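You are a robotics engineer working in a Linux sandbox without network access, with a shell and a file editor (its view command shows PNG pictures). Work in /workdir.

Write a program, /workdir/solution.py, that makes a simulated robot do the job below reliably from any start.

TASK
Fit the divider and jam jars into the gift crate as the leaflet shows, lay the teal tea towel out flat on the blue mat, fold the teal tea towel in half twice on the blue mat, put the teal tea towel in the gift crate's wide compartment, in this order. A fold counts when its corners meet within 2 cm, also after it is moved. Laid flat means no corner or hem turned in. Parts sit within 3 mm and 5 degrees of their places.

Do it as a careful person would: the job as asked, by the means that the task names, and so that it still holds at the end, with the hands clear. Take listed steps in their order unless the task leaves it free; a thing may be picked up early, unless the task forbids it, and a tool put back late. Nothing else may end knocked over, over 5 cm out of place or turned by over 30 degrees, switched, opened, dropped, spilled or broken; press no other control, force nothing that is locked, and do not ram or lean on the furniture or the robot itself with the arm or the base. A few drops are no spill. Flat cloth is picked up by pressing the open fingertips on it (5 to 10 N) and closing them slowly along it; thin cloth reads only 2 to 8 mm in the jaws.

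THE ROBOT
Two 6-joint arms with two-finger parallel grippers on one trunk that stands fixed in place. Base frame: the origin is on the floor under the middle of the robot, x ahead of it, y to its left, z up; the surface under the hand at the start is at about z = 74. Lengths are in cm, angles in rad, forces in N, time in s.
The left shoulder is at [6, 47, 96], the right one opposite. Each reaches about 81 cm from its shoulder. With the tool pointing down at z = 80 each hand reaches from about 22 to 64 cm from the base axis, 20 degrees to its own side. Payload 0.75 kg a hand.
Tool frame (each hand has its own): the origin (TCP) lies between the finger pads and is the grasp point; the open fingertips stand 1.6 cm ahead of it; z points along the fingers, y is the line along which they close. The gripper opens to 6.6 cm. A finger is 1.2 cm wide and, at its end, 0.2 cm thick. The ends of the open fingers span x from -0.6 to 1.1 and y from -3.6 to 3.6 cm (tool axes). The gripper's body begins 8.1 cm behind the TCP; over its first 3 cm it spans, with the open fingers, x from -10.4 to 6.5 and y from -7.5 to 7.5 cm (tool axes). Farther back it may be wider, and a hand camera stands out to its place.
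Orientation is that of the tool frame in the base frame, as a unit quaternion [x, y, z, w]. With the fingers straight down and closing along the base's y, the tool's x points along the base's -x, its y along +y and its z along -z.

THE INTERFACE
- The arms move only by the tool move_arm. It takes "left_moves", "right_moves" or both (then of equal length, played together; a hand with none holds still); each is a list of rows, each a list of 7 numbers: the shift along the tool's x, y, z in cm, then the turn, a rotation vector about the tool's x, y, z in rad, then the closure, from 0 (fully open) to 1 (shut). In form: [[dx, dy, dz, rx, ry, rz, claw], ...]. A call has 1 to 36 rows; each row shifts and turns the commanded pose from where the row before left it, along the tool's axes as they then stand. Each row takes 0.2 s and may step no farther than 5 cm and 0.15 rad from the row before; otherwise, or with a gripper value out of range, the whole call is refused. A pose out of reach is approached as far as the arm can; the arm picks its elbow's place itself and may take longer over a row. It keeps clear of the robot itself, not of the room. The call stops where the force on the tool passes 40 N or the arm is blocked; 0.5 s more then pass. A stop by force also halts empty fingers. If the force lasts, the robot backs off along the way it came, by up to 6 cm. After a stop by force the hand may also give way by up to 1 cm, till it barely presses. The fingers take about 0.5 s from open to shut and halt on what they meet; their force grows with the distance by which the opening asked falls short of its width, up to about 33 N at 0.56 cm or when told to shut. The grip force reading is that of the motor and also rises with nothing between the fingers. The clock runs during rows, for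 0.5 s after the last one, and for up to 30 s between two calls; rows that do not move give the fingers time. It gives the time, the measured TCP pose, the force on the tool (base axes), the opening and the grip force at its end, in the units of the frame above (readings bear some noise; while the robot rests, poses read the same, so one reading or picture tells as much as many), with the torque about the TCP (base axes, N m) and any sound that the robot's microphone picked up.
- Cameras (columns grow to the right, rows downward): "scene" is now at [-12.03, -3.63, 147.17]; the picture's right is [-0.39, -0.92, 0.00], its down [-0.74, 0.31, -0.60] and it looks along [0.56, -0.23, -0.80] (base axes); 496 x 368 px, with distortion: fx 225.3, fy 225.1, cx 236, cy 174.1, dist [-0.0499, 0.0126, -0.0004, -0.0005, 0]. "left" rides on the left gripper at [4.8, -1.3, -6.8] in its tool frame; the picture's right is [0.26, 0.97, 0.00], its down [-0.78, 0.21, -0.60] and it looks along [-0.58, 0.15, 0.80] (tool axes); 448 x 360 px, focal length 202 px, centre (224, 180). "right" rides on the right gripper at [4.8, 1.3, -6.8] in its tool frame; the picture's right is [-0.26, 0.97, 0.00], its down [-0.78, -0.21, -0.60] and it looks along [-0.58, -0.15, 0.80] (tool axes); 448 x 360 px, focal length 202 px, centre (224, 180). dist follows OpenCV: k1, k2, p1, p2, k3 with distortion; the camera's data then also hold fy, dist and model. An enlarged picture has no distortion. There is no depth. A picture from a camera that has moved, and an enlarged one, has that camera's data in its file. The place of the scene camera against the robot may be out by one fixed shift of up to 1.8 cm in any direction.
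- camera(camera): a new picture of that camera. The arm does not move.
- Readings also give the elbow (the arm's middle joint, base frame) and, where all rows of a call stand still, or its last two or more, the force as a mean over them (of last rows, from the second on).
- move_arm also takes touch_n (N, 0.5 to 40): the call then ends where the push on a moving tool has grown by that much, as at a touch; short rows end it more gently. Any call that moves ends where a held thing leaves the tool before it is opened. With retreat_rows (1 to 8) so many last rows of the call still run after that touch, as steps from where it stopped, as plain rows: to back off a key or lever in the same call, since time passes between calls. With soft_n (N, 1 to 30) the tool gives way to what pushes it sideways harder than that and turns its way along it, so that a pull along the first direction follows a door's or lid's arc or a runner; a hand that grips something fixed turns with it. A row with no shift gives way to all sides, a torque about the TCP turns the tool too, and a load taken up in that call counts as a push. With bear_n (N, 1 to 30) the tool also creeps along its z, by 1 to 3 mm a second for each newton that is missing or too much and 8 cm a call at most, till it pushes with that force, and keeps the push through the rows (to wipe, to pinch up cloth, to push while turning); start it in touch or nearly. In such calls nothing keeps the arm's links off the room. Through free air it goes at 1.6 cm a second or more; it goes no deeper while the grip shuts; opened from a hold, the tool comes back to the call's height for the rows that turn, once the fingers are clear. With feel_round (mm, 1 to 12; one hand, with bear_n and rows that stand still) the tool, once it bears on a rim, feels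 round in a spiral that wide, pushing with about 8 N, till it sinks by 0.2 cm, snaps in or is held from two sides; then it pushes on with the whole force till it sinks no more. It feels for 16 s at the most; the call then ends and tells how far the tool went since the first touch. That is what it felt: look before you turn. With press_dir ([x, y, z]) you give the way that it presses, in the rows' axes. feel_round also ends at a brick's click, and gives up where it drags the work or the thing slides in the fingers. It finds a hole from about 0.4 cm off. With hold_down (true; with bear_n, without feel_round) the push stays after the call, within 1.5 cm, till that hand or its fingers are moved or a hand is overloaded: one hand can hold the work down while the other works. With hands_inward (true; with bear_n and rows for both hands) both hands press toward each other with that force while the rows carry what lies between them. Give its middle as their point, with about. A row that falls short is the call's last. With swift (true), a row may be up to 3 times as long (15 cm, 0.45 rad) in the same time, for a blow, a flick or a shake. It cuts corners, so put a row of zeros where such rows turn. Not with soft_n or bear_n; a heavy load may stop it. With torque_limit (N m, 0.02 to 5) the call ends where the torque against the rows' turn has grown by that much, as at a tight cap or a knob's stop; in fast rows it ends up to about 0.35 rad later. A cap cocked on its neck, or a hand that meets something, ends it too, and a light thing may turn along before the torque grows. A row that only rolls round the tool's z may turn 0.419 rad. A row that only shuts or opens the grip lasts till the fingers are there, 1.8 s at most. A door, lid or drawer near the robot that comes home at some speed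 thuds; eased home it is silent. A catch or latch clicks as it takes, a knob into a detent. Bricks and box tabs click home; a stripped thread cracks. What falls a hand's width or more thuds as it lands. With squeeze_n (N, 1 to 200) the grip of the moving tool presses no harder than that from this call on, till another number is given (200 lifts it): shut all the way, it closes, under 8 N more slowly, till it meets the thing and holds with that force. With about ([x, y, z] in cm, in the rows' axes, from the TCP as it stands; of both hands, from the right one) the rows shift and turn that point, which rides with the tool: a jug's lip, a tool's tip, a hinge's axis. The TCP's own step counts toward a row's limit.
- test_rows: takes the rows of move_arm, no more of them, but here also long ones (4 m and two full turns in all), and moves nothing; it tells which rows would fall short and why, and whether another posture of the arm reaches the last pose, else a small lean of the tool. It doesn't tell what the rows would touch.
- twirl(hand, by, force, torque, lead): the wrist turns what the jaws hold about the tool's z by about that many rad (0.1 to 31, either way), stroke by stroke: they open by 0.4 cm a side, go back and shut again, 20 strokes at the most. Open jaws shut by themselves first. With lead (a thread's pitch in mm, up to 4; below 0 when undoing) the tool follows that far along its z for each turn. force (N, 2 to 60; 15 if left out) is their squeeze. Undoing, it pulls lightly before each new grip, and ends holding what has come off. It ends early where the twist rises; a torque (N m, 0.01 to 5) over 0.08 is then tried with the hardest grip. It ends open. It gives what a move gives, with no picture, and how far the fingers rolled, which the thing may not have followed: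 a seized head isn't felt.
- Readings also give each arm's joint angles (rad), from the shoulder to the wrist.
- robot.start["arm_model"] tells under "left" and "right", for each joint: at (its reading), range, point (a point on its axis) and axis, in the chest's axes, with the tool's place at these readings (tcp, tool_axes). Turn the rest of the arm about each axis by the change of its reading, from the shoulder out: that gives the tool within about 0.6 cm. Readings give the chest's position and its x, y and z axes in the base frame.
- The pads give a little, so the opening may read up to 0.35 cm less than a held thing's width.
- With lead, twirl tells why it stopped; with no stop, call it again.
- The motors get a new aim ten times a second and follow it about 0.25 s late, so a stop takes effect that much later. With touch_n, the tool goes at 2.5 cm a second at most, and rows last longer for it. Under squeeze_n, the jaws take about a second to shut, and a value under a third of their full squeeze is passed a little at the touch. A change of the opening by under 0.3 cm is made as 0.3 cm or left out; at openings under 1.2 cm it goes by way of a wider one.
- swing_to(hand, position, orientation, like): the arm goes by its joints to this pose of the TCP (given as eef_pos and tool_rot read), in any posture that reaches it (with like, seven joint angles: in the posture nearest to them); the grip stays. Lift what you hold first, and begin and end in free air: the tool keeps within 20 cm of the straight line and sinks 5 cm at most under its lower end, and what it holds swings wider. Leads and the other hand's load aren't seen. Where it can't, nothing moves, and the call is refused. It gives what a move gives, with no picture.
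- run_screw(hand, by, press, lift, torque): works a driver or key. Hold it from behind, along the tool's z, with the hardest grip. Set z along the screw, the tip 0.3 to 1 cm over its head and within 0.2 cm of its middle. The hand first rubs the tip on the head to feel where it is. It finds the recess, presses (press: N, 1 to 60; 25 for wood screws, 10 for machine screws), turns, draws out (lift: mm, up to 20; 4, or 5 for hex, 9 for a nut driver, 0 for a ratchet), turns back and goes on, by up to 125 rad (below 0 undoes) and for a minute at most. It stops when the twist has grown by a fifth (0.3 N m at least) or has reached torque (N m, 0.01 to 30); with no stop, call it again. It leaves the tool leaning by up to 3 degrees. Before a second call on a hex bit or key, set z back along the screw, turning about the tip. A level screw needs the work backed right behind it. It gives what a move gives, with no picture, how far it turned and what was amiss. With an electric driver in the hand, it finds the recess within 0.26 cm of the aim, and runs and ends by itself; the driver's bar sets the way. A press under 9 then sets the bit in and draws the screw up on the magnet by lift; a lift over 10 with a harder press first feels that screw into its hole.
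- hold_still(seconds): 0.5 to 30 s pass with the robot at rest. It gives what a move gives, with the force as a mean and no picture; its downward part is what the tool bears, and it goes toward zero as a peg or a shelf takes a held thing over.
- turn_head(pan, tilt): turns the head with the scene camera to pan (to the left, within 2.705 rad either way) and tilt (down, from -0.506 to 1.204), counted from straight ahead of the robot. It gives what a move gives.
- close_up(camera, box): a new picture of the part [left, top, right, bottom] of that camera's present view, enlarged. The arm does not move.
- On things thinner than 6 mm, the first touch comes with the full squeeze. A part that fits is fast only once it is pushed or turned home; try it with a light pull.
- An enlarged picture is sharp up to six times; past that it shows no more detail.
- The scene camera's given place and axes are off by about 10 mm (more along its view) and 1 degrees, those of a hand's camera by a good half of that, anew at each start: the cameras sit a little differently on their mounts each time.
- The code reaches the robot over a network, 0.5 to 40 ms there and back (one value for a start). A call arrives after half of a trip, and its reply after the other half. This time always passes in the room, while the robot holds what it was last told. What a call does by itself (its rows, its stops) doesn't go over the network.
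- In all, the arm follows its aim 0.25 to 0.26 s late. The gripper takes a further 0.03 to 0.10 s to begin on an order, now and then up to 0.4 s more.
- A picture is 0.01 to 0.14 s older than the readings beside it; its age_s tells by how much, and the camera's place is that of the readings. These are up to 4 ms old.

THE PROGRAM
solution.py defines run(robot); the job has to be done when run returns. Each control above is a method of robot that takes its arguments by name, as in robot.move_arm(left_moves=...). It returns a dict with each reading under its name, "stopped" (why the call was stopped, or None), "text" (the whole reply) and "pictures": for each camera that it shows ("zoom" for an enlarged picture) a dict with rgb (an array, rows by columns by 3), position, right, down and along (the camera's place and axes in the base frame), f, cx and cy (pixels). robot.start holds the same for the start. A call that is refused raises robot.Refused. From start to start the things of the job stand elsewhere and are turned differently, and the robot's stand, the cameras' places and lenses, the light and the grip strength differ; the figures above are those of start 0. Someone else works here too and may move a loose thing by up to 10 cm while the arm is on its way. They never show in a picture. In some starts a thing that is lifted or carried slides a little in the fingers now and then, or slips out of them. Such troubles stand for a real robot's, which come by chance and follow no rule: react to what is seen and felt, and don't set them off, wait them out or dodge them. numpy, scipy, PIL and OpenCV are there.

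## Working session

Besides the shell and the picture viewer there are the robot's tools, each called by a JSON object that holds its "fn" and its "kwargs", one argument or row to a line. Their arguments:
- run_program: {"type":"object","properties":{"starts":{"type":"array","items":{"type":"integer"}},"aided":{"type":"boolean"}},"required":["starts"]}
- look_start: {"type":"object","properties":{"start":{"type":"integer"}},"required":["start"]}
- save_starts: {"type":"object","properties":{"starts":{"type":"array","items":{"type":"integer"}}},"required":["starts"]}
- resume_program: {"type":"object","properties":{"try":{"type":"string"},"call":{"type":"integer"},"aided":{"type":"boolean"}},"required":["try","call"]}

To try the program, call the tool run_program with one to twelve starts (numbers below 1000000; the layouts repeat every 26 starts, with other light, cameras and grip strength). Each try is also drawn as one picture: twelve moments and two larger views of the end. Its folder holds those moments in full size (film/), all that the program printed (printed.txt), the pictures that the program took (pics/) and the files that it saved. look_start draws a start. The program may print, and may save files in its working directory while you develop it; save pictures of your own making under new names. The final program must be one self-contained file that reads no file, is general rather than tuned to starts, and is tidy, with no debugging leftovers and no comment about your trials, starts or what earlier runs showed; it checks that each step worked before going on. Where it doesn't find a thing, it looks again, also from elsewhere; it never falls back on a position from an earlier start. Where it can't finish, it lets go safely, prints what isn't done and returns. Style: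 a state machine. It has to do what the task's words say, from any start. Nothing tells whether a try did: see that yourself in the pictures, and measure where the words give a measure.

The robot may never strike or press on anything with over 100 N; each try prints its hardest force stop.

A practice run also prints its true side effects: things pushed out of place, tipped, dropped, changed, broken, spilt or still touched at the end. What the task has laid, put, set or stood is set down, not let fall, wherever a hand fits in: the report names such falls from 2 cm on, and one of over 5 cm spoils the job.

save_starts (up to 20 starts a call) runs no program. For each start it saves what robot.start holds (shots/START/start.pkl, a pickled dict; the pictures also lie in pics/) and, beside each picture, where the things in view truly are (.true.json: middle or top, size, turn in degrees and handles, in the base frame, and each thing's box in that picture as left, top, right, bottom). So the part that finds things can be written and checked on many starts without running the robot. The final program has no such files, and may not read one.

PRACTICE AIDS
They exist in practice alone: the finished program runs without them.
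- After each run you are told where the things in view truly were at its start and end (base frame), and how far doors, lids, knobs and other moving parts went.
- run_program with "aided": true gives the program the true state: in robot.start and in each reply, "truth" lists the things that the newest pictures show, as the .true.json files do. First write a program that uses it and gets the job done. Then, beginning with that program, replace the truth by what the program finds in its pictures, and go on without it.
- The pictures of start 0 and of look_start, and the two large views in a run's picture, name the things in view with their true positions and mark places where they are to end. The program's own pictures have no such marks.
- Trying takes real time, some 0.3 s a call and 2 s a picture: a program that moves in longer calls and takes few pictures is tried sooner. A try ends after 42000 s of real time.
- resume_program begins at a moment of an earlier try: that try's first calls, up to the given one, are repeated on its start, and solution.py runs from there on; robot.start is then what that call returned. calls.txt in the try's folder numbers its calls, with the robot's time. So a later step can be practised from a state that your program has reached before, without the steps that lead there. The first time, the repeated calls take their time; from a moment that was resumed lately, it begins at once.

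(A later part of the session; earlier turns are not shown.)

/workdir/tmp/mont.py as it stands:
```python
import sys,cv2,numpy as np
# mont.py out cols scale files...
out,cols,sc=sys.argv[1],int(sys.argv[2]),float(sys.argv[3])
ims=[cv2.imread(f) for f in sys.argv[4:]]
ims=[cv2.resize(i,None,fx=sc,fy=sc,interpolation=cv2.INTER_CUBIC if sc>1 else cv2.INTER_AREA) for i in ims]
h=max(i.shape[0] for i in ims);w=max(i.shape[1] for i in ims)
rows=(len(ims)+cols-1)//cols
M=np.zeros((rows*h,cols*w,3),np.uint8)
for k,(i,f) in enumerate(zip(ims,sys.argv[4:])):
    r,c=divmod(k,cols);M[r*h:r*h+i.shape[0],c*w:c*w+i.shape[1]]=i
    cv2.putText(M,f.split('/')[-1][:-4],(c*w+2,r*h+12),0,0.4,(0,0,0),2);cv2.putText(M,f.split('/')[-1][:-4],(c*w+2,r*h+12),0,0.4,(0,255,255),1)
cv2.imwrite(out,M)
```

{"fn": "resume_program", "kwargs": {
  "try": "runs/011_start0",
  "call": 75,
  "aided": true
}}

```text
start 0: the program ran to its end; ended at 182 s after 69 calls; force stops 0; side effects: none; picture: runs/013_start0/film.png
truly, at the start (base frame, cm): crate divider middle [51.5, -46.5, 77.0], turned 170.0 degrees; strawberry jam jar middle [39.1, -49.0, 78.0], turned 170.0 degrees; quince jam jar middle [44.8, -54.3, 78.0], turned 170.0 degrees; gooseberry jam jar middle [40.6, -40.1, 78.0], turned 170.0 degrees; rhubarb jam jar middle [47.7, -37.0, 78.0], turned 170.0 degrees; blackberry jam jar middle [46.2, -45.6, 78.0], turned 170.0 degrees; teal tea towel middle [45.3, 19.8, 75.5], its own corners [[56.1, 5.2, 74.1], [66.2, 19.0, 74.1], [25.9, 18.1, 74.1], [34.6, 8.8, 74.1]], 37% lying open; blue mat top [45.0, -7.0, 74.0], turned -90.0 degrees; gift crate's wide compartment top [45.5, -45.5, 74.6], turned 170.0 degrees; gift crate middle [49.0, -46.1, 76.1], turned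 170.0 degrees
truly, at the end (base frame, cm): crate divider middle [51.5, -46.5, 77.0], turned 170.0 degrees; strawberry jam jar middle [39.1, -49.0, 78.0], turned 170.0 degrees; quince jam jar middle [44.8, -54.3, 78.0], turned 170.0 degrees; gooseberry jam jar middle [40.6, -40.1, 78.0], turned 170.0 degrees; rhubarb jam jar middle [47.7, -37.0, 78.0], turned 170.0 degrees; blackberry jam jar middle [46.2, -45.6, 78.0], turned 170.0 degrees; teal tea towel middle [45.5, -7.2, 74.2], its own corners [[61.1, 15.9, 74.3], [27.6, 12.5, 74.1], [29.6, -28.4, 74.1], [63.0, -28.9, 74.1]], 95% lying open; blue mat top [45.0, -7.0, 74.0], turned -90.0 degrees; gift crate middle [49.0, -46.1, 76.1], turned 170.0 degrees
4  w 4.03 3.96 [[46.2, -7.0, 74.1], 75.4, [[61.3, 15.4, 74.6], [28.1, 14.5, 74.1], [31.8, -30.2, 74.1], [64.8, -28.2, 74.1]], 0.98]
bear [ 0.06 -0.12  0.  ] shut [ 2.65  0.03 -0.07] w 0.0 lift w 0.0
13  w 4.03 0.0 [[46.0, -7.0, 74.1], 75.3, [[61.3, 15.6, 74.6], [28.1, 14.5, 74.1], [31.3, -30.2, 74.1], [64.2, -28.6, 74.1]], 0.99]
17  w 4.03 5.0 [[46.0, -7.0, 74.1], 75.3, [[61.3, 15.6, 74.6], [28.1, 14.5, 74.1], [31.3, -30.2, 74.1], [64.2, -28.6, 74.1]], 0.99]
bear [ 0.25  0.14 -0.04] shut [ 2.91  0.54 -0.06] w 0.22 lift w 0.22
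26  w 4.03 0.22 [[45.8, -7.1, 74.6], 80.3, [[61.3, 15.8, 74.5], [27.8, 13.8, 74.1], [30.0, -28.3, 75.4], [63.4, -28.9, 74.1]], 0.94]
30  w 4.03 5.04 [[45.7, -7.0, 74.1], 75.8, [[61.3, 15.8, 74.5], [27.8, 14.0, 74.1], [30.2, -29.4, 74.1], [63.4, -28.9, 74.1]], 0.96]
bear [ 0.21  0.29 -0.06] shut [ 2.86  0.63 -0.06] w 0.4 lift w 0.22
39  w 4.03 0.22 [[45.7, -7.1, 74.5], 79.8, [[61.2, 15.9, 74.4], [27.7, 12.8, 74.1], [29.9, -29.3, 74.1], [63.1, -28.7, 74.1]], 0.93]
43  w 4.03 5.04 [[45.6, -7.0, 74.2], 76.3, [[61.3, 15.9, 74.4], [27.7, 13.1, 74.1], [30.0, -29.4, 74.1], [63.1, -28.7, 74.1]], 0.96]
bear [ 0.11  0.06 -0.17] shut [ 3.06  0.4  -0.36] w 0.54 lift w 0.14
52  w 4.03 0.14 [[45.7, -7.1, 74.4], 80.2, [[61.3, 15.8, 74.4], [27.7, 13.3, 74.1], [31.9, -29.4, 78.9], [63.3, -28.7, 74.1]], 0.95]
56  w 4.03 5.04 [[45.6, -7.1, 74.2], 75.8, [[61.3, 15.8, 74.4], [27.7, 13.3, 74.1], [30.3, -29.3, 74.1], [63.3, -28.7, 74.1]], 0.96]
bear [ 0.07  0.   -0.18] shut [ 3.    0.42 -0.34] w 0.29 lift w 0.11
65  w 4.03 0.11 [[45.6, -7.2, 74.6], 80.4, [[61.1, 15.9, 74.3], [27.6, 12.5, 74.1], [29.5, -28.4, 74.1], [63.0, -28.8, 74.1]], 0.94]
69  w 4.03 5.0 [[45.5, -7.2, 74.2], 77.0, [[61.1, 15.9, 74.3], [27.6, 12.5, 74.1], [29.6, -28.4, 74.1], [63.0, -28.9, 74.1]], 0.95]
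```

```bash
cd /workdir; D=$(ls -d runs/* | tail -1); python3 tmp/mont.py tmp/m.png 4 0.6 $(ls $D/pics/*.png | grep -v '/000' | tail -20)
```

```text
(no output)
```

View /workdir/tmp/m.png

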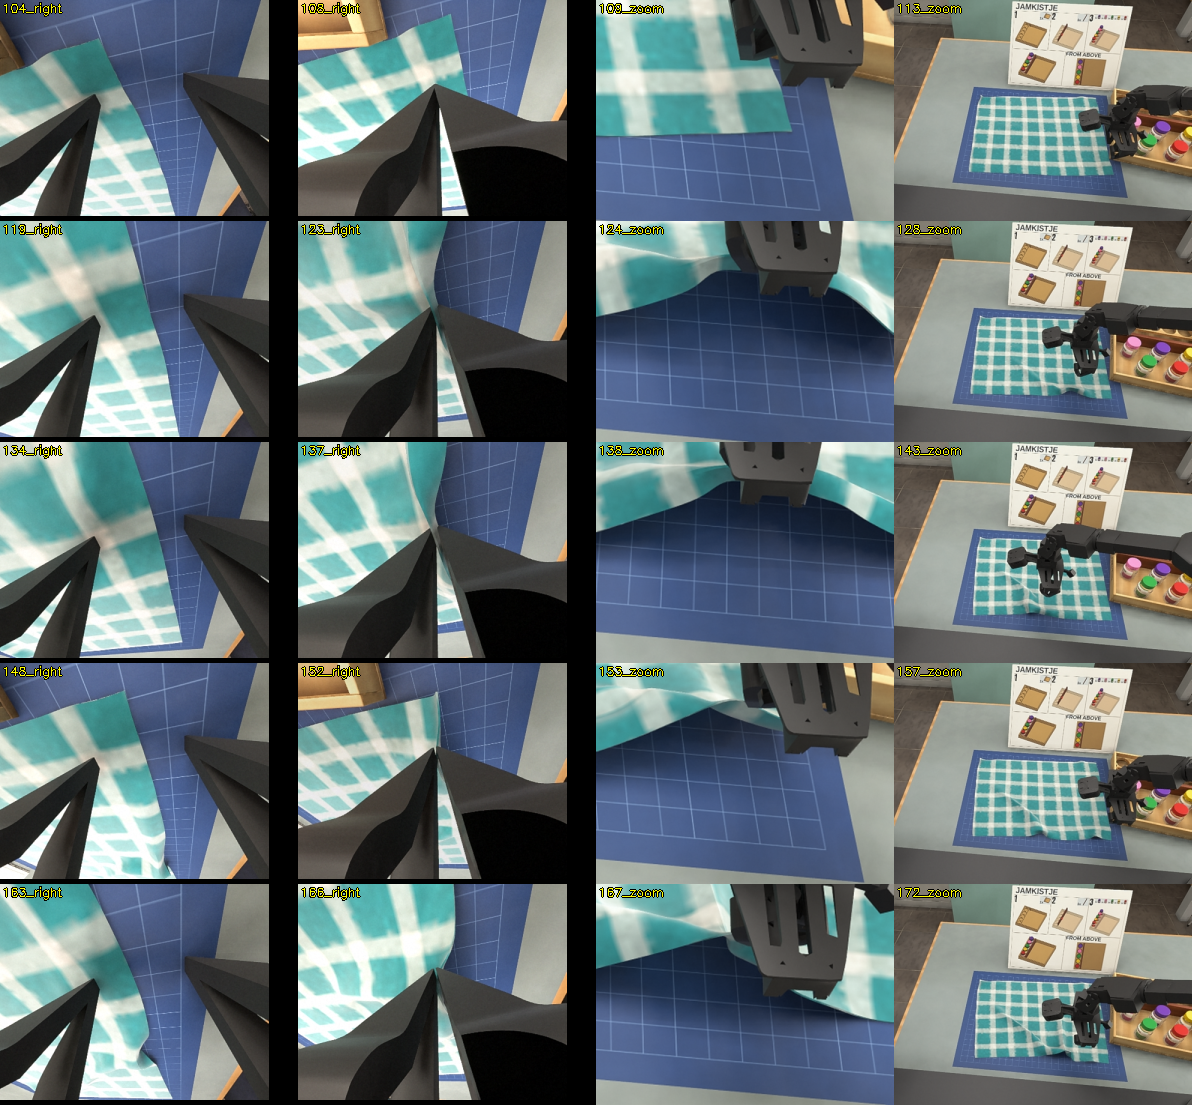

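```bash
cd /workdir; ls; ls src dev runs; cat src/10_core.py
```

```text
dev
pics
runs
shots
solution.py
src
start0
tmp
dev:
ba1.py
ba2.py
cl.py
e1.py
e2.py
e3.py
e4.py
e5.py
e6.py
e7.py
e8.py
exlib.py
fr.py
kin0.py
last.sh
logwrap.py
rib.py
showlog.py
util.py

runs:
002_start1
004_start0
005_start0
006_start0
007_start1
007_start2
008_start1
009_start0
010_start0
011_start0
012_start0
013_start0

src:
10_core.py
import cv2
import numpy as np
from scipy import ndimage
from scipy.optimize import least_squares
from scipy.spatial.transform import Rotation

TABLE_Z = 74.0
UP = np.array([0.0, 0.0, 1.0])


class Retry(Exception):
    """A step did not work; the state machine decides what to try next."""


# ---------------------------------------------------------------- geometry

def unit(v):
    v = np.asarray(v, float)
    return v / (np.linalg.norm(v, axis=-1, keepdims=True) + 1e-12)


def dist(a, b):
    return float(np.linalg.norm(np.subtract(a, b)))


def wrap(angle):
    return (angle + np.pi) % (2 * np.pi) - np.pi


def heading(v):
    return float(np.arctan2(v[1], v[0]))


def along(angle):
    return np.array([np.cos(angle), np.sin(angle)])


def at(xy, z):
    return np.array([xy[0], xy[1], z], float)


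def turn(rotvec):
    return Rotation.from_rotvec(rotvec).as_matrix()


def rotvec_of(matrix):
    return Rotation.from_matrix(matrix).as_rotvec()


def rot_y(angle):
    c, s = np.cos(angle), np.sin(angle)
    return np.array([[c, 0, s], [0, 1, 0], [-s, 0, c]])


def rot_z(angle):
    c, s = np.cos(angle), np.sin(angle)
    return np.array([[c, -s, 0], [s, c, 0], [0, 0, 1]])


def pointing_down(yaw, lean=(0.0, 0.0)):
    """Tool axes with the hand camera facing `yaw`; the fingertips lean toward the vector `lean` by its length."""
    return turn([lean[1], -lean[0], 0.0]) @ rot_z(yaw) @ np.diag([-1.0, 1.0, -1.0])


class Pose:
    """A rigid frame: origin p and axes R (columns)."""

    def __init__(self, p=(0.0, 0.0, 0.0), R=np.eye(3)):
        self.p, self.R = np.array(p, float), np.array(R, float)

    def __matmul__(self, other):
        return Pose(self.p + self.R @ other.p, self.R @ other.R)

    def __call__(self, points):
        return np.asarray(points, float) @ self.R.T + self.p

    def inv(self):
        return Pose(-self.R.T @ self.p, self.R.T)

    def shifted(self, by):
        return Pose(self.p + by, self.R)

    def nudged(self, x):
        """This frame turned by x[:3] and shifted by x[3:], both in its own axes."""
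        return self @ Pose(x[3:], turn(x[:3]))

    def offset_from(self, other):
        d = other.inv() @ self
        return np.r_[rotvec_of(d.R), d.p]

    @property
    def yaw(self):
        return heading(self.R[:, 0])


# ---------------------------------------------------------------- arms

UPPER_ARM = np.array([5.955, 0.0, 30.0])
FOREARM, HAND_LENGTH = 30.0, 19.97
FINGERTIP = 1.6
FULL_OPENING = 6.6
JOINT_LOW = np.array([-2.9, -1.7, 0.50, -2.0, 0.15, -2.9])
JOINT_HIGH = np.array([2.9, 1.18, 3.0, 2.0, 2.14, 2.9])
JOINT_FRICTION = np.array([0.0025, 0.014, 0.0065, 0.0025, 0.0035, 0.0035])
JOINT_SAG = np.array([0.0, -0.020, -0.005, 0.0, 0.0, 0.0])
MAX_ROWS = 36


class Arm:
    """Kinematics and state of one arm. Its joints trail the command by their friction, which `rows` leads."""

    def __init__(self, side, start):
        self.side = side
        model = start["arm_model"][side]
        self.shoulder = np.add(start["chest position"], model["point"][1])
        mirror = np.sign(model["axis"][0][2])
        self.signs = np.array([mirror, 1, 1, mirror, 1, mirror])
        self.claw = 0.0
        self.read(start)
        self.aim = self.q.copy()
        self.sag = JOINT_SAG.copy()
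        self.lead = np.zeros(6)

    def forward(self, q):
        upper = rot_z(q[0]) @ rot_y(q[1])
        fore = upper @ rot_y(q[2])
        R = fore @ rot_z(q[3]) @ rot_y(q[4]) @ rot_z(q[5])
        return Pose(self.shoulder + upper @ UPPER_ARM + FOREARM * fore[:, 2] + HAND_LENGTH * R[:, 2], R)

    def inverse(self, pose):
        w = pose.p - HAND_LENGTH * pose.R[:, 2] - self.shoulder
        upper, crank = np.linalg.norm(UPPER_ARM), np.arctan2(UPPER_ARM[0], UPPER_ARM[2])
        bend = np.arccos(np.clip((w @ w - upper ** 2 - FOREARM ** 2) / (2 * upper * FOREARM), -1, 1))
        lift = np.arctan2(np.hypot(w[0], w[1]), w[2]) - np.arctan2(FOREARM * np.sin(bend),
                                                                   upper + FOREARM * np.cos(bend))
        q = [heading(w), lift - crank, bend + crank]
        m = (rot_z(q[0]) @ rot_y(q[1] + q[2])).T @ pose.R
        return np.array(q + [np.arctan2(m[1, 2], m[0, 2]), np.arccos(np.clip(m[2, 2], -1, 1)),
                             np.arctan2(m[2, 1], -m[2, 0])])

    def margin(self, pose):
        """How far (rad) the nearest joint stays from its end at this pose; below zero it is out of reach."""
        q = self.inverse(pose)
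        return float(np.minimum(q - JOINT_LOW, JOINT_HIGH - q).min())

    def read(self, reply):
        self.q = np.delete(reply[self.side + "_joint angles"], 2) * self.signs
        self.pose = Pose(reply[self.side + "_eef_pos"], self.forward(self.q).R)
        self.width = reply[self.side + "_width"]
        self.force = np.array(reply[self.side + "_ft_force"])

    def learn_sag(self):
        """After a move through free air: whatever the joints trail beyond their friction is sag."""
        self.sag = self.aim - self.q - self.lead

    def line(self, a, b, count):
        """Poses on the straight line from a to b, turning the way the joints would."""
        qa, qb = self.inverse(a), self.inverse(b)
        return [Pose(a.p + t * (b.p - a.p), self.forward(qa + t * (qb - qa)).R)
                for t in np.arange(1, count + 1) / count]

    def steps(self, a, b, step):
        spin = np.abs(self.inverse(b) - self.inverse(a))
        angle = max(np.linalg.norm(rotvec_of(a.R.T @ b.R)), spin[5] - spin[0])
        return max(1, int(np.ceil(max(dist(a.p, b.p) / step, angle / min(0.11, 0.06 * step)))))

    def rows(self, poses, claw):
        """The rows that take the tool through these poses."""
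        rows, here, q = [], self.forward(self.aim), self.inverse(self.pose)
        trim = self.q - q + self.sag
        for pose in poses:
            goal = self.inverse(pose)
            need = goal - q
            self.lead = np.where(np.abs(need) > 0.0007, np.sign(need) * JOINT_FRICTION, self.lead)
            q = goal
            self.aim = goal + trim + self.lead
            there = self.forward(self.aim)
            x = there.offset_from(here)
            parts = int(max(np.linalg.norm(x[:3]) / 0.149, np.linalg.norm(x[3:]) / 4.95)) + 1
            for k in range(parts):
                rows.append([*turn(-x[:3] * k / parts) @ x[3:] / parts, *x[:3] / parts, claw])
            here = there
        self.claw = claw
        return [[float(v) for v in row] for row in rows]


def claw_for(opening):
    return float(np.clip(1 - opening / FULL_OPENING, 0, 1))


class Body:
    """The robot's two arms and head."""

    def __init__(self, robot):
        self.robot = robot
        self.left, self.right = Arm("left", robot.start), Arm("right", robot.start)
        self.arms = (self.left, self.right)
        self.reply = robot.start

    def note(self, reply):
        self.reply = reply
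        for arm in self.arms:
            arm.read(reply)
        return reply

    def send(self, rows, **options):
        """Plays {arm: rows}; gives the reason for a stop, or None."""
        count = max(len(r) for r in rows.values())
        rows = {arm.side + "_moves": r + [[0.0] * 6 + [arm.claw]] * (count - len(r)) for arm, r in rows.items()}
        for first in range(0, count, MAX_ROWS):
            reply = self.robot.move_arm(**{k: r[first:first + MAX_ROWS] for k, r in rows.items()}, **options)
            if reply["stopped"]:
                break
        self.note(reply)
        if reply["stopped"]:
            for arm in self.arms:
                arm.aim = arm.q.copy()
        return reply["stopped"]

    def move(self, routes, step=3.5, opening=None, free=True, **options):
        """Takes each arm of {arm: [poses]} through its poses on straight lines, all in step."""
        paths = {arm: [] for arm in routes}
        last = {arm: arm.pose for arm in routes}
        for goals in zip(*routes.values()):
            count = max(arm.steps(last[arm], goal, step) for arm, goal in zip(routes, goals))
            for arm, goal in zip(routes, goals):
                paths[arm] += arm.line(last[arm], goal, count)
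                last[arm] = goal
        stopped = self.send({arm: arm.rows(path, arm.claw if opening is None else claw_for(opening))
                             for arm, path in paths.items()}, **options)
        if free and not stopped:
            for arm in routes:
                arm.learn_sag()
        return stopped

    def go(self, arm, *poses, **options):
        return self.move({arm: poses}, **options)

    def grip(self, arms, opening, count=1, wait=0, **options):
        """Brings the fingers to this opening over `count` rows."""
        rows = {}
        for arm in arms:
            claws = np.linspace(arm.claw, claw_for(opening), count + 1)[1:].tolist() + [claw_for(opening)] * wait
            rows[arm] = [[0.0] * 6 + [claw] for claw in claws]
            arm.claw = claws[-1]
        return self.send(rows, **options)

    def zero(self, arm):
        """Commands the present pose outright, so that the command is known again."""
        pose = arm.pose
        self.note(self.robot.swing_to(hand=arm.side, position=pose.p.tolist(),
                                      orientation=Rotation.from_matrix(pose.R).as_quat().tolist()))
        arm.aim, arm.sag = arm.inverse(pose), JOINT_SAG.copy()
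        arm.lead = np.clip(arm.aim - arm.q - arm.sag, -JOINT_FRICTION, JOINT_FRICTION)
```

```bash
cd /workdir; cat dev/logwrap.py dev/cl.py dev/util.py dev/last.sh; cat dev/e8.py
```

```text
import pickle as _pk, time as _tm
np.set_printoptions(precision=2, suppress=True, linewidth=170)
class _Log:
    def __init__(s, robot):
        s.r = robot; s.start = robot.start; s.Refused = robot.Refused; s.f = open('log.pkl', 'wb'); s.n = 0
        s.truth = robot.start.get('truth')
        _pk.dump(('start', {}, s.strip(robot.start), 0), s.f)
    def strip(s, r):
        r = dict(r); r['pictures'] = {c: {k: v for k, v in p.items() if k != 'rgb'} for c, p in r.get('pictures', {}).items()}; return r
    def __getattr__(s, name):
        def f(**k):
            t = _tm.time(); s.n += 1; r = getattr(s.r, name)(**k); s.truth = r.get('truth')
            _pk.dump((name, k, s.strip(r), _tm.time() - t), s.f); s.f.flush(); return r
        return f
    def thing(s, name):
        return next((t for t in s.truth or [] if name in t['name']), None)
def reach(arm,tip,yaw,lmin=0):
    tip=np.array(tip,float)
    for l in np.arange(lmin,1.1,.02):
        Rm=pointing_down(yaw,l*unit((tip-arm.shoulder)[:2])); P=Pose(tip-FINGERTIP*Rm[:,2],Rm)
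        if arm.margin(P)>.05: return P
    print('unreachable',tip)
class X:
    def __init__(s,robot):
        s.r=_Log(robot); s.b=Body(s.r); s.L,s.R=s.b.arms
        for a in s.b.arms: a.claw=claw_for(a.width) if a.width>1 else 1.
    def snap(s,tag='',box=[150,70,390,250]):
        s.r.close_up(camera='scene',box=box); t=s.r.thing('towel')
        print(s.r.n,tag,'w',s.L.width,s.R.width,t and [v for k,v in t.items() if k not in('name','box','corners')])
        if t: s.c=np.array(t['own_corners']); s.t=t
    def pinch(s,arm,xy,yaw,opening=3,force=6,count=10,pic=True,lift=4,lmin=0):
        b=s.b; P=reach(arm,at(xy,74.2),yaw,lmin)
        b.go(arm,P.shifted([0,0,10]),P.shifted([0,0,3]),opening=opening)
        b.go(arm,P.shifted([0,0,1.5]),step=1)
        st=b.go(arm,P.shifted([0,0,-1]),step=.3,free=False,touch_n=6); o=f'touch {arm.pose.p-P.p} {arm.force} {str(st)[:60]}'
        b.grip([arm],opening,count=4,bear_n=force); o+=f' bear {arm.pose.p-P.p} {arm.force}'
        if pic: s.r.camera(camera=arm.side)
        b.grip([arm],0,count=count,wait=2,bear_n=force); o+=f' shut {arm.pose.p-P.p} {arm.force} w {arm.width}'
        if pic: s.r.camera(camera=arm.side)
        b.go(arm,P.shifted([0,0,lift]),step=1); o+=f' lift {arm.pose.p-P.p} w {arm.width}'
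        if pic: s.r.camera(camera=arm.side)
        print(o); return arm.width>.08
    def both(s,pl,pr,yl=-.6,yr=.6,**k):
        st=s.b.move({s.L:[reach(s.L,p,yl) for p in np.reshape(pl,(-1,3))],s.R:[reach(s.R,p,yr) for p in np.reshape(pr,(-1,3))]},**k); s.snap(str(st))
    def home(s):
        s.b.move({s.L:[s.L.pose.shifted([0,0,6]),Pose([32,40,100],pointing_down(0))],s.R:[s.R.pose.shifted([0,0,6]),Pose([32,-40,100],pointing_down(0))]})
    def sweep(s,arm,edge,out,yaw,inside=3,opening=6,force=6,count=10,lift=5,roll=0,frac=1,pic=1):
        """pin `inside` cm in from the edge point, sweep from outside"""
        b=s.b; out=unit(out); pin=np.array(edge)-out*inside; mid=pin+out*opening/2
        P=reach(arm,at(mid,74.2),yaw)
        if roll:
            Rm=turn(roll*np.array([-out[1],out[0],0]))@P.R; P=Pose(at(mid,74.2+abs(np.sin(roll))*opening/2)-1.6*Rm[:,2],Rm)
        b.go(arm,P.shifted([0,0,10]),P.shifted([0,0,3]),opening=opening)
        b.go(arm,P.shifted([0,0,1.5]),step=1)
        st=b.go(arm,P.shifted([0,0,-1]),step=.3,free=False,touch_n=6)
        b.grip([arm],opening,count=4,bear_n=force); o=f'bear {arm.pose.p-P.p}'
        if pic: s.r.camera(camera=arm.side)
        Rc=arm.forward(arm.aim).R; d=Rc.T@at(-out*frac*opening/2/count,0)
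        rows=[[*map(float,d),0,0,0,float(c)] for c in np.linspace(arm.claw,1,count+1)[1:]]+[[0,0,0,0,0,0,1]]*2
        arm.aim=arm.inverse(arm.forward(arm.aim).shifted(at(-out*frac*opening/2,0))); arm.claw=1
        b.send({arm:rows},bear_n=force); o+=f' shut {arm.pose.p-P.p} w {arm.width}'
        if pic>1: s.r.camera(camera=arm.side)
        s.held=P.shifted(at(-out*frac*opening/2,0))
        b.go(arm,s.held.shifted([0,0,lift]),step=1); o+=f' lift w {arm.width}'
        if pic: s.r.camera(camera=arm.side)
        print(o); return arm.width>.08
    def zoom(s,P,w=25):
        p=s.cam; d=np.array(P)-p['position']; z=d@p['along']; u,v=p['cx']+p['f']*(d@p['right'])/z,p['cy']+p['f']*(d@p['down'])/z
        s.snap(box=[int(u-w),int(v-.75*w),int(u+w),int(v+.75*w)])
    def scene(s): s.cam=s.r.camera(camera='scene')['pictures']['scene']
import pickle,json,glob,os,numpy as np,cv2
from scipy.spatial.transform import Rotation as Rot
np.set_printoptions(precision=2,suppress=True,linewidth=170)
def readlog(run):
    f=open(run+'/log.pkl','rb');L=[]
    while True:
        try:L.append(pickle.load(f))
        except Exception:break
    return L
def loadpic(f):
    p=json.load(open(f[:-4]+'.json'))
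    p={k:(np.array(v,float) if isinstance(v,list) else v) for k,v in p.items()}
    p['rgb']=cv2.imread(f)[:,:,::-1].copy();return p
def pics(run):
    """pictures with the last readings before them"""
    L=readlog(run);fs=[f for f in sorted(glob.glob(run+'/pics/*.png'),key=lambda f:int(os.path.basename(f).split('_')[0])) if not os.path.basename(f).startswith('000')]
    out=[];last=L[0][2];i=0
    for n,k,r,t in L[1:]:
        if 'right_eef_pos' in r:last=r
        if r.get('pictures'):
            p=loadpic(fs[i]);p['file']=fs[i];p['state']=last;p['cam']=k.get('camera');p['truth']=r.get('truth');i+=1;out.append(p)
    return out
#!/bin/bash
# montage of the last run's pictures
D=$(ls -d runs/* | tail -1); python3 tmp/mont.py tmp/m.png ${1:-5} ${2:-0.6} $(ls $D/pics/*${3}*.png | grep -v '/000')
def run(robot):
    x=X(robot); b=x.b; L,R=b.arms
    for a in b.arms: b.zero(a)
    x.scene()
    for f,inside,roll in((.1,2,0),(.3,3,0),(.5,4,0),(.1,3,.1),(.3,2,.1)):
        x.snap(); c=x.c[:,:2]
        u=unit(c[1]-c[2]); out=np.array([-u[1],u[0]]); e=c[2]+f*(c[1]-c[2])
        x.sweep(R,e,out,heading(u),inside=inside,roll=roll); x.zoom(at(e,77))
        b.go(R,x.held.shifted([0,0,1]),step=1); b.grip([R],5,count=3); b.go(R,x.held.shifted([0,0,10]))
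    x.snap()
```

```bash
cd /workdir; cat dev/ba2.py; cat dev/e5.py dev/e6.py dev/e7.py
```

```text
from util import *
from scipy.optimize import least_squares
from scipy.ndimage import map_coordinates
P=[p for p in pics('runs/005_start0') if 'zoom' not in p['file']][:13]
for n in (7,9):
    p=loadpic(f'runs/004_start0/pics/00{n}_zoom.png');p['state']=readlog('runs/005_start0')[1][2];P.append(p)
Rc=Rot.from_euler('z',170,degrees=True).as_matrix();tc=np.array([49,-46.1,74])
def cam(p):
    R=np.stack([p['right'],p['down'],p['along']],1);R=Rot.from_matrix(R).as_matrix();return Rc.T@R,Rc.T@(p['position']-tc)
def proj(p,R,t,X):
    c=(X-t)@R;z=np.maximum(c[:,2],.5);return np.stack([p['cx']+p['f']*c[:,0]/z,p['cy']+p['f']*c[:,1]/z],1)
names='px pitch pr zr rx wt lr'.split()
m0=np.array([-11.3,5.3,2.4,2.0,-8.4,.7,2.1])
LID=np.array([[9.3,4.5],[2.8,8.8],[9.3,-4.5],[2.8,-8.8],[2.8,0]])
def model(m):
    px,pitch,pr,zr,rx,wt,lr=m;X=[];T=[];N=[];C=[]
    def line(a,b,n,c,k=30):
        x=np.linspace(a,b,k+2)[1:-1];X.append(x);d=np.array(b,float)-a;T.append(np.tile(d/np.linalg.norm(d),(k,1)));N.append(np.tile(n,(k,1)));C.append(np.full(k,c))
    for s in(-1,1):
        for o,sg,c in((wt/2,-1,0),(-wt/2,1,1)):
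            line([s*(14.4+o),-13,4.2],[s*(14.4+o),13,4.2],[s*sg,0,0],c);line([-13.5,s*(13.85+o),4.2],[13.5,s*(13.85+o),4.2],[0,s*sg,0],c)
    line([rx,-12,zr],[rx,12,zr],[-1,0,0],1)
    a=np.linspace(0,2*np.pi,24,endpoint=False);r=np.stack([np.cos(a),np.sin(a),0*a],1);t=np.stack([-np.sin(a),np.cos(a),0*a],1)
    for k in range(-2,3):X.append([px,k*pitch,zr]+pr*r);T.append(t);N.append(r);C.append(np.full(24,1))
    for l in LID:X.append([*l,7.4]+lr*r);T.append(t);N.append(-r);C.append(np.full(24,2))
    return [np.concatenate(v) for v in(X,T,N,C)]
def match(p,R,t,m,w):
    X,T,N,C=model(m);u=proj(p,R,t,X);tt=proj(p,R,t,X+.05*T)-u;tt/=np.linalg.norm(tt,axis=1)[:,None]+1e-9
    n=np.stack([-tt[:,1],tt[:,0]],1);n*=np.sign(((proj(p,R,t,X+.05*N)-u)*n).sum(1))[:,None]
    s=np.arange(-w-1,w+1.01,.5);Q=u[:,None]+s[None,:,None]*n[:,None]-.5
    im=cv2.GaussianBlur(p['rgb'].astype(np.float32),(0,0),.6)
    V=cv2.remap(im,Q[...,0].astype(np.float32),Q[...,1].astype(np.float32),cv2.INTER_LINEAR)
    G=V[:,2:]-V[:,:-2]
    g=np.where(C[:,None]==0,G@[1,1,-1.],np.where(C[:,None]==1,G@[1,1,0.],np.linalg.norm(G,axis=2)*1.5))
    i=np.clip((g*np.exp(-.5*(s[1:-1]/w)**2)).argmax(1),1,g.shape[1]-2);k=np.arange(len(u))
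    a,b,c=g[k,i-1],g[k,i],g[k,i+1];d=s[1:-1][i]+.5*np.clip(.5*(a-c)/(a-2*b+c-1e-9),-1,1)
    ok=(b>10)&(V.max(2).min(1)>70)&(((X-t)@R)[:,2]>2)&~((C==2)&(((X-t)*N).sum(1)>0))
    return np.where(ok)[0],(u+d[:,None]*n)[ok],n[ok]
def pose(p,x):
    R,t=cam(p);return R@Rot.from_rotvec(x[:3]).as_matrix(),t+R@x[3:]
xs=np.tile([0,-.03,0,0,0,0.],(len(P),1));m=m0.copy();f=1
for it,w in enumerate([8,6,4,3,3,2,2,2,2]):
    M=[match(p,*pose(p,x),m,w*(p['f']/202)**.7) for p,x in zip(P,xs)]
    def res(v):
        mm=v[:7] if it>2 else m;X=model(mm)[0];o=[]
        for j,(p,(i,q,n)) in enumerate(zip(P,M)):
            x=v[8+6*j:14+6*j];pp=dict(p,f=p['f']*(v[7] if it>4 else 1));o+=[((proj(pp,*pose(p,x),X[i])-q)*n).sum(1)/(p['f']/202)**.7,x/[.1,.1,.1,2,2,2]]
        return np.concatenate(o+[(v[:8]-[*m0,1])*.1])
    r=least_squares(res,np.r_[m,f,xs.ravel()],loss='cauchy',f_scale=w/5,max_nfev=8);m=r.x[:7];f=r.x[7];xs=r.x[8:].reshape(-1,6)
    print(it,m,round(f,4),np.median(abs(r.fun)).round(3))
ims=[]
for p,x in zip(P,xs):
    R,t=pose(p,x);s=p['state'];Rt=Rot.from_quat(s['right_tool_rot']).as_matrix();pt=np.array(s['right_eef_pos'])
    R0,t0=cam(p);D=Rc@R@R0.T@Rc.T;tcp=Rc@t+tc+D@(pt-p['position'])
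    print(np.array(s['right_joint angles']),'rot(base)',np.degrees(Rot.from_matrix(D).as_rotvec()),'rot(tool)',np.degrees(Rt.T@Rot.from_matrix(D).as_rotvec()),'tcp b',tcp-pt,'t',Rt.T@(tcp-pt))
    im=cv2.resize(p['rgb'][:,:,::-1],None,fx=2,fy=2,interpolation=cv2.INTER_CUBIC)
    for u in proj(dict(p,f=p['f']*f),R,t,model(m)[0]):cv2.circle(im,tuple(np.clip(u*2-.5,-999,9999).round().astype(int).tolist()),1,(255,0,0),-1)
    ims.append(im)
pickle.dump([(dict(p,f=p['f']*f),*pose(p,x)) for p,x in zip(P,xs)],open('tmp/ba.pkl','wb'))
cv2.imwrite('tmp/m.png',np.hstack([ims[4],ims[-1]]))
def run(robot):
    x=X(robot); b=x.b; L,R=b.arms
    b.move({L:[Pose([32,40,100],pointing_down(0))],R:[Pose([32,-40,100],pointing_down(0))]})
    for a in b.arms: b.zero(a)
    x.r.turn_head(pan=0.1,tilt=0.9); x.snap(); c=x.c
    for o in (3,4,5):
        if x.pinch(L,c[3][:2]+[0,2.2],-1.2,opening=o): break
    b.go(L,reach(L,[33,5,82],-1.2),reach(L,[34,-12,80],-1.2),reach(L,[34,-16,75.5],-1.2),step=2); x.snap('dragged')
    b.grip([L],4,count=3); x.home(); x.snap('released')
def run(robot):
    x=X(robot); b=x.b; L,R=b.arms
    for a in b.arms: b.zero(a)
    x.snap(); c=x.c
    for o in (5,6,6.6):
        x.snap(); c=x.c
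        if x.pinch(L,c[0][:2]+[-3,1.3],-.62,opening=o): break
    b.go(L,reach(L,[58,10,80],-.6),step=2); x.snap()
    for o in (5,6,6.6):
        x.snap(); c=x.c
        if x.pinch(R,c[3][:2]+[.5,3],1.3,opening=o): break
    x.both([48,12,92],[40,-24,92],-.6,1.0,step=2)
    x.both([45,12,110],[45,-26,110],-.6,.6,step=2)
    x.both([45,13,110],[45,-27,110],-.6,.6,step=2)
    x.both([[28,13,110],[28,13,104],[36,13,96],[60,13,77]],[[28,-27,110],[28,-27,104],[36,-27,96],[60,-27,77]],-.6,.6,step=2)
    x.both([61,13,75],[61,-27,75],-.6,.6,step=1)
    b.grip([L,R],4,count=3); x.home(); x.snap('released')
def run(robot):
    x=X(robot); b=x.b; L,R=b.arms
    for a in b.arms: b.zero(a)
    x.snap(); c=x.c[:,:2]
    ml,mr=(c[0]+c[1])/2,(c[2]+c[3])/2; u=unit(mr-ml); yaw=heading(u)
    x.pinch(L,ml+2*u,yaw,opening=6.6,lift=1)
    x.pinch(R,mr-2*u,yaw+np.pi,opening=6.6,lift=1)
    a,e=ml+2*u,mr-2*u; k=dict(yl=-np.pi/2,yr=np.pi/2,step=1.5)
    x.both(at(a,84),at(e,84),yaw,yaw+np.pi,step=1.5)
    yl,yr=13.3,-27.3
    x.both([36,yl,92],[36,yr,92],**k)
    x.both([[36,yl,89],[40,yl,84],[50,yl,77]],[[36,yr,89],[40,yr,84],[50,yr,77]],**k)
    x.both([52,yl,75],[52,yr,75],**k)
    b.grip([L,R],4,count=3); x.home(); x.snap('released'); c=x.c[:,:2]
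    ml,mr=(c[0]+c[1])/2,(c[2]+c[3])/2; u=unit(mr-ml); m=np.array(x.t['centre'][:2])
    x.pinch(R,m,0,opening=6.6,lift=3); x.snap()
    b.go(R,reach(R,at(m,86),0),step=1.5); x.snap()
    b.go(R,reach(R,at(m,99),0),step=1.5); x.snap()
    b.go(R,*[reach(R,at(m+[0,dy],z),0) for dy,z in((0,95),(-4,90),(-19,78),(-22,75))],step=1.5); x.snap()
    b.grip([R],4,count=3); x.home(); x.snap('released')
```

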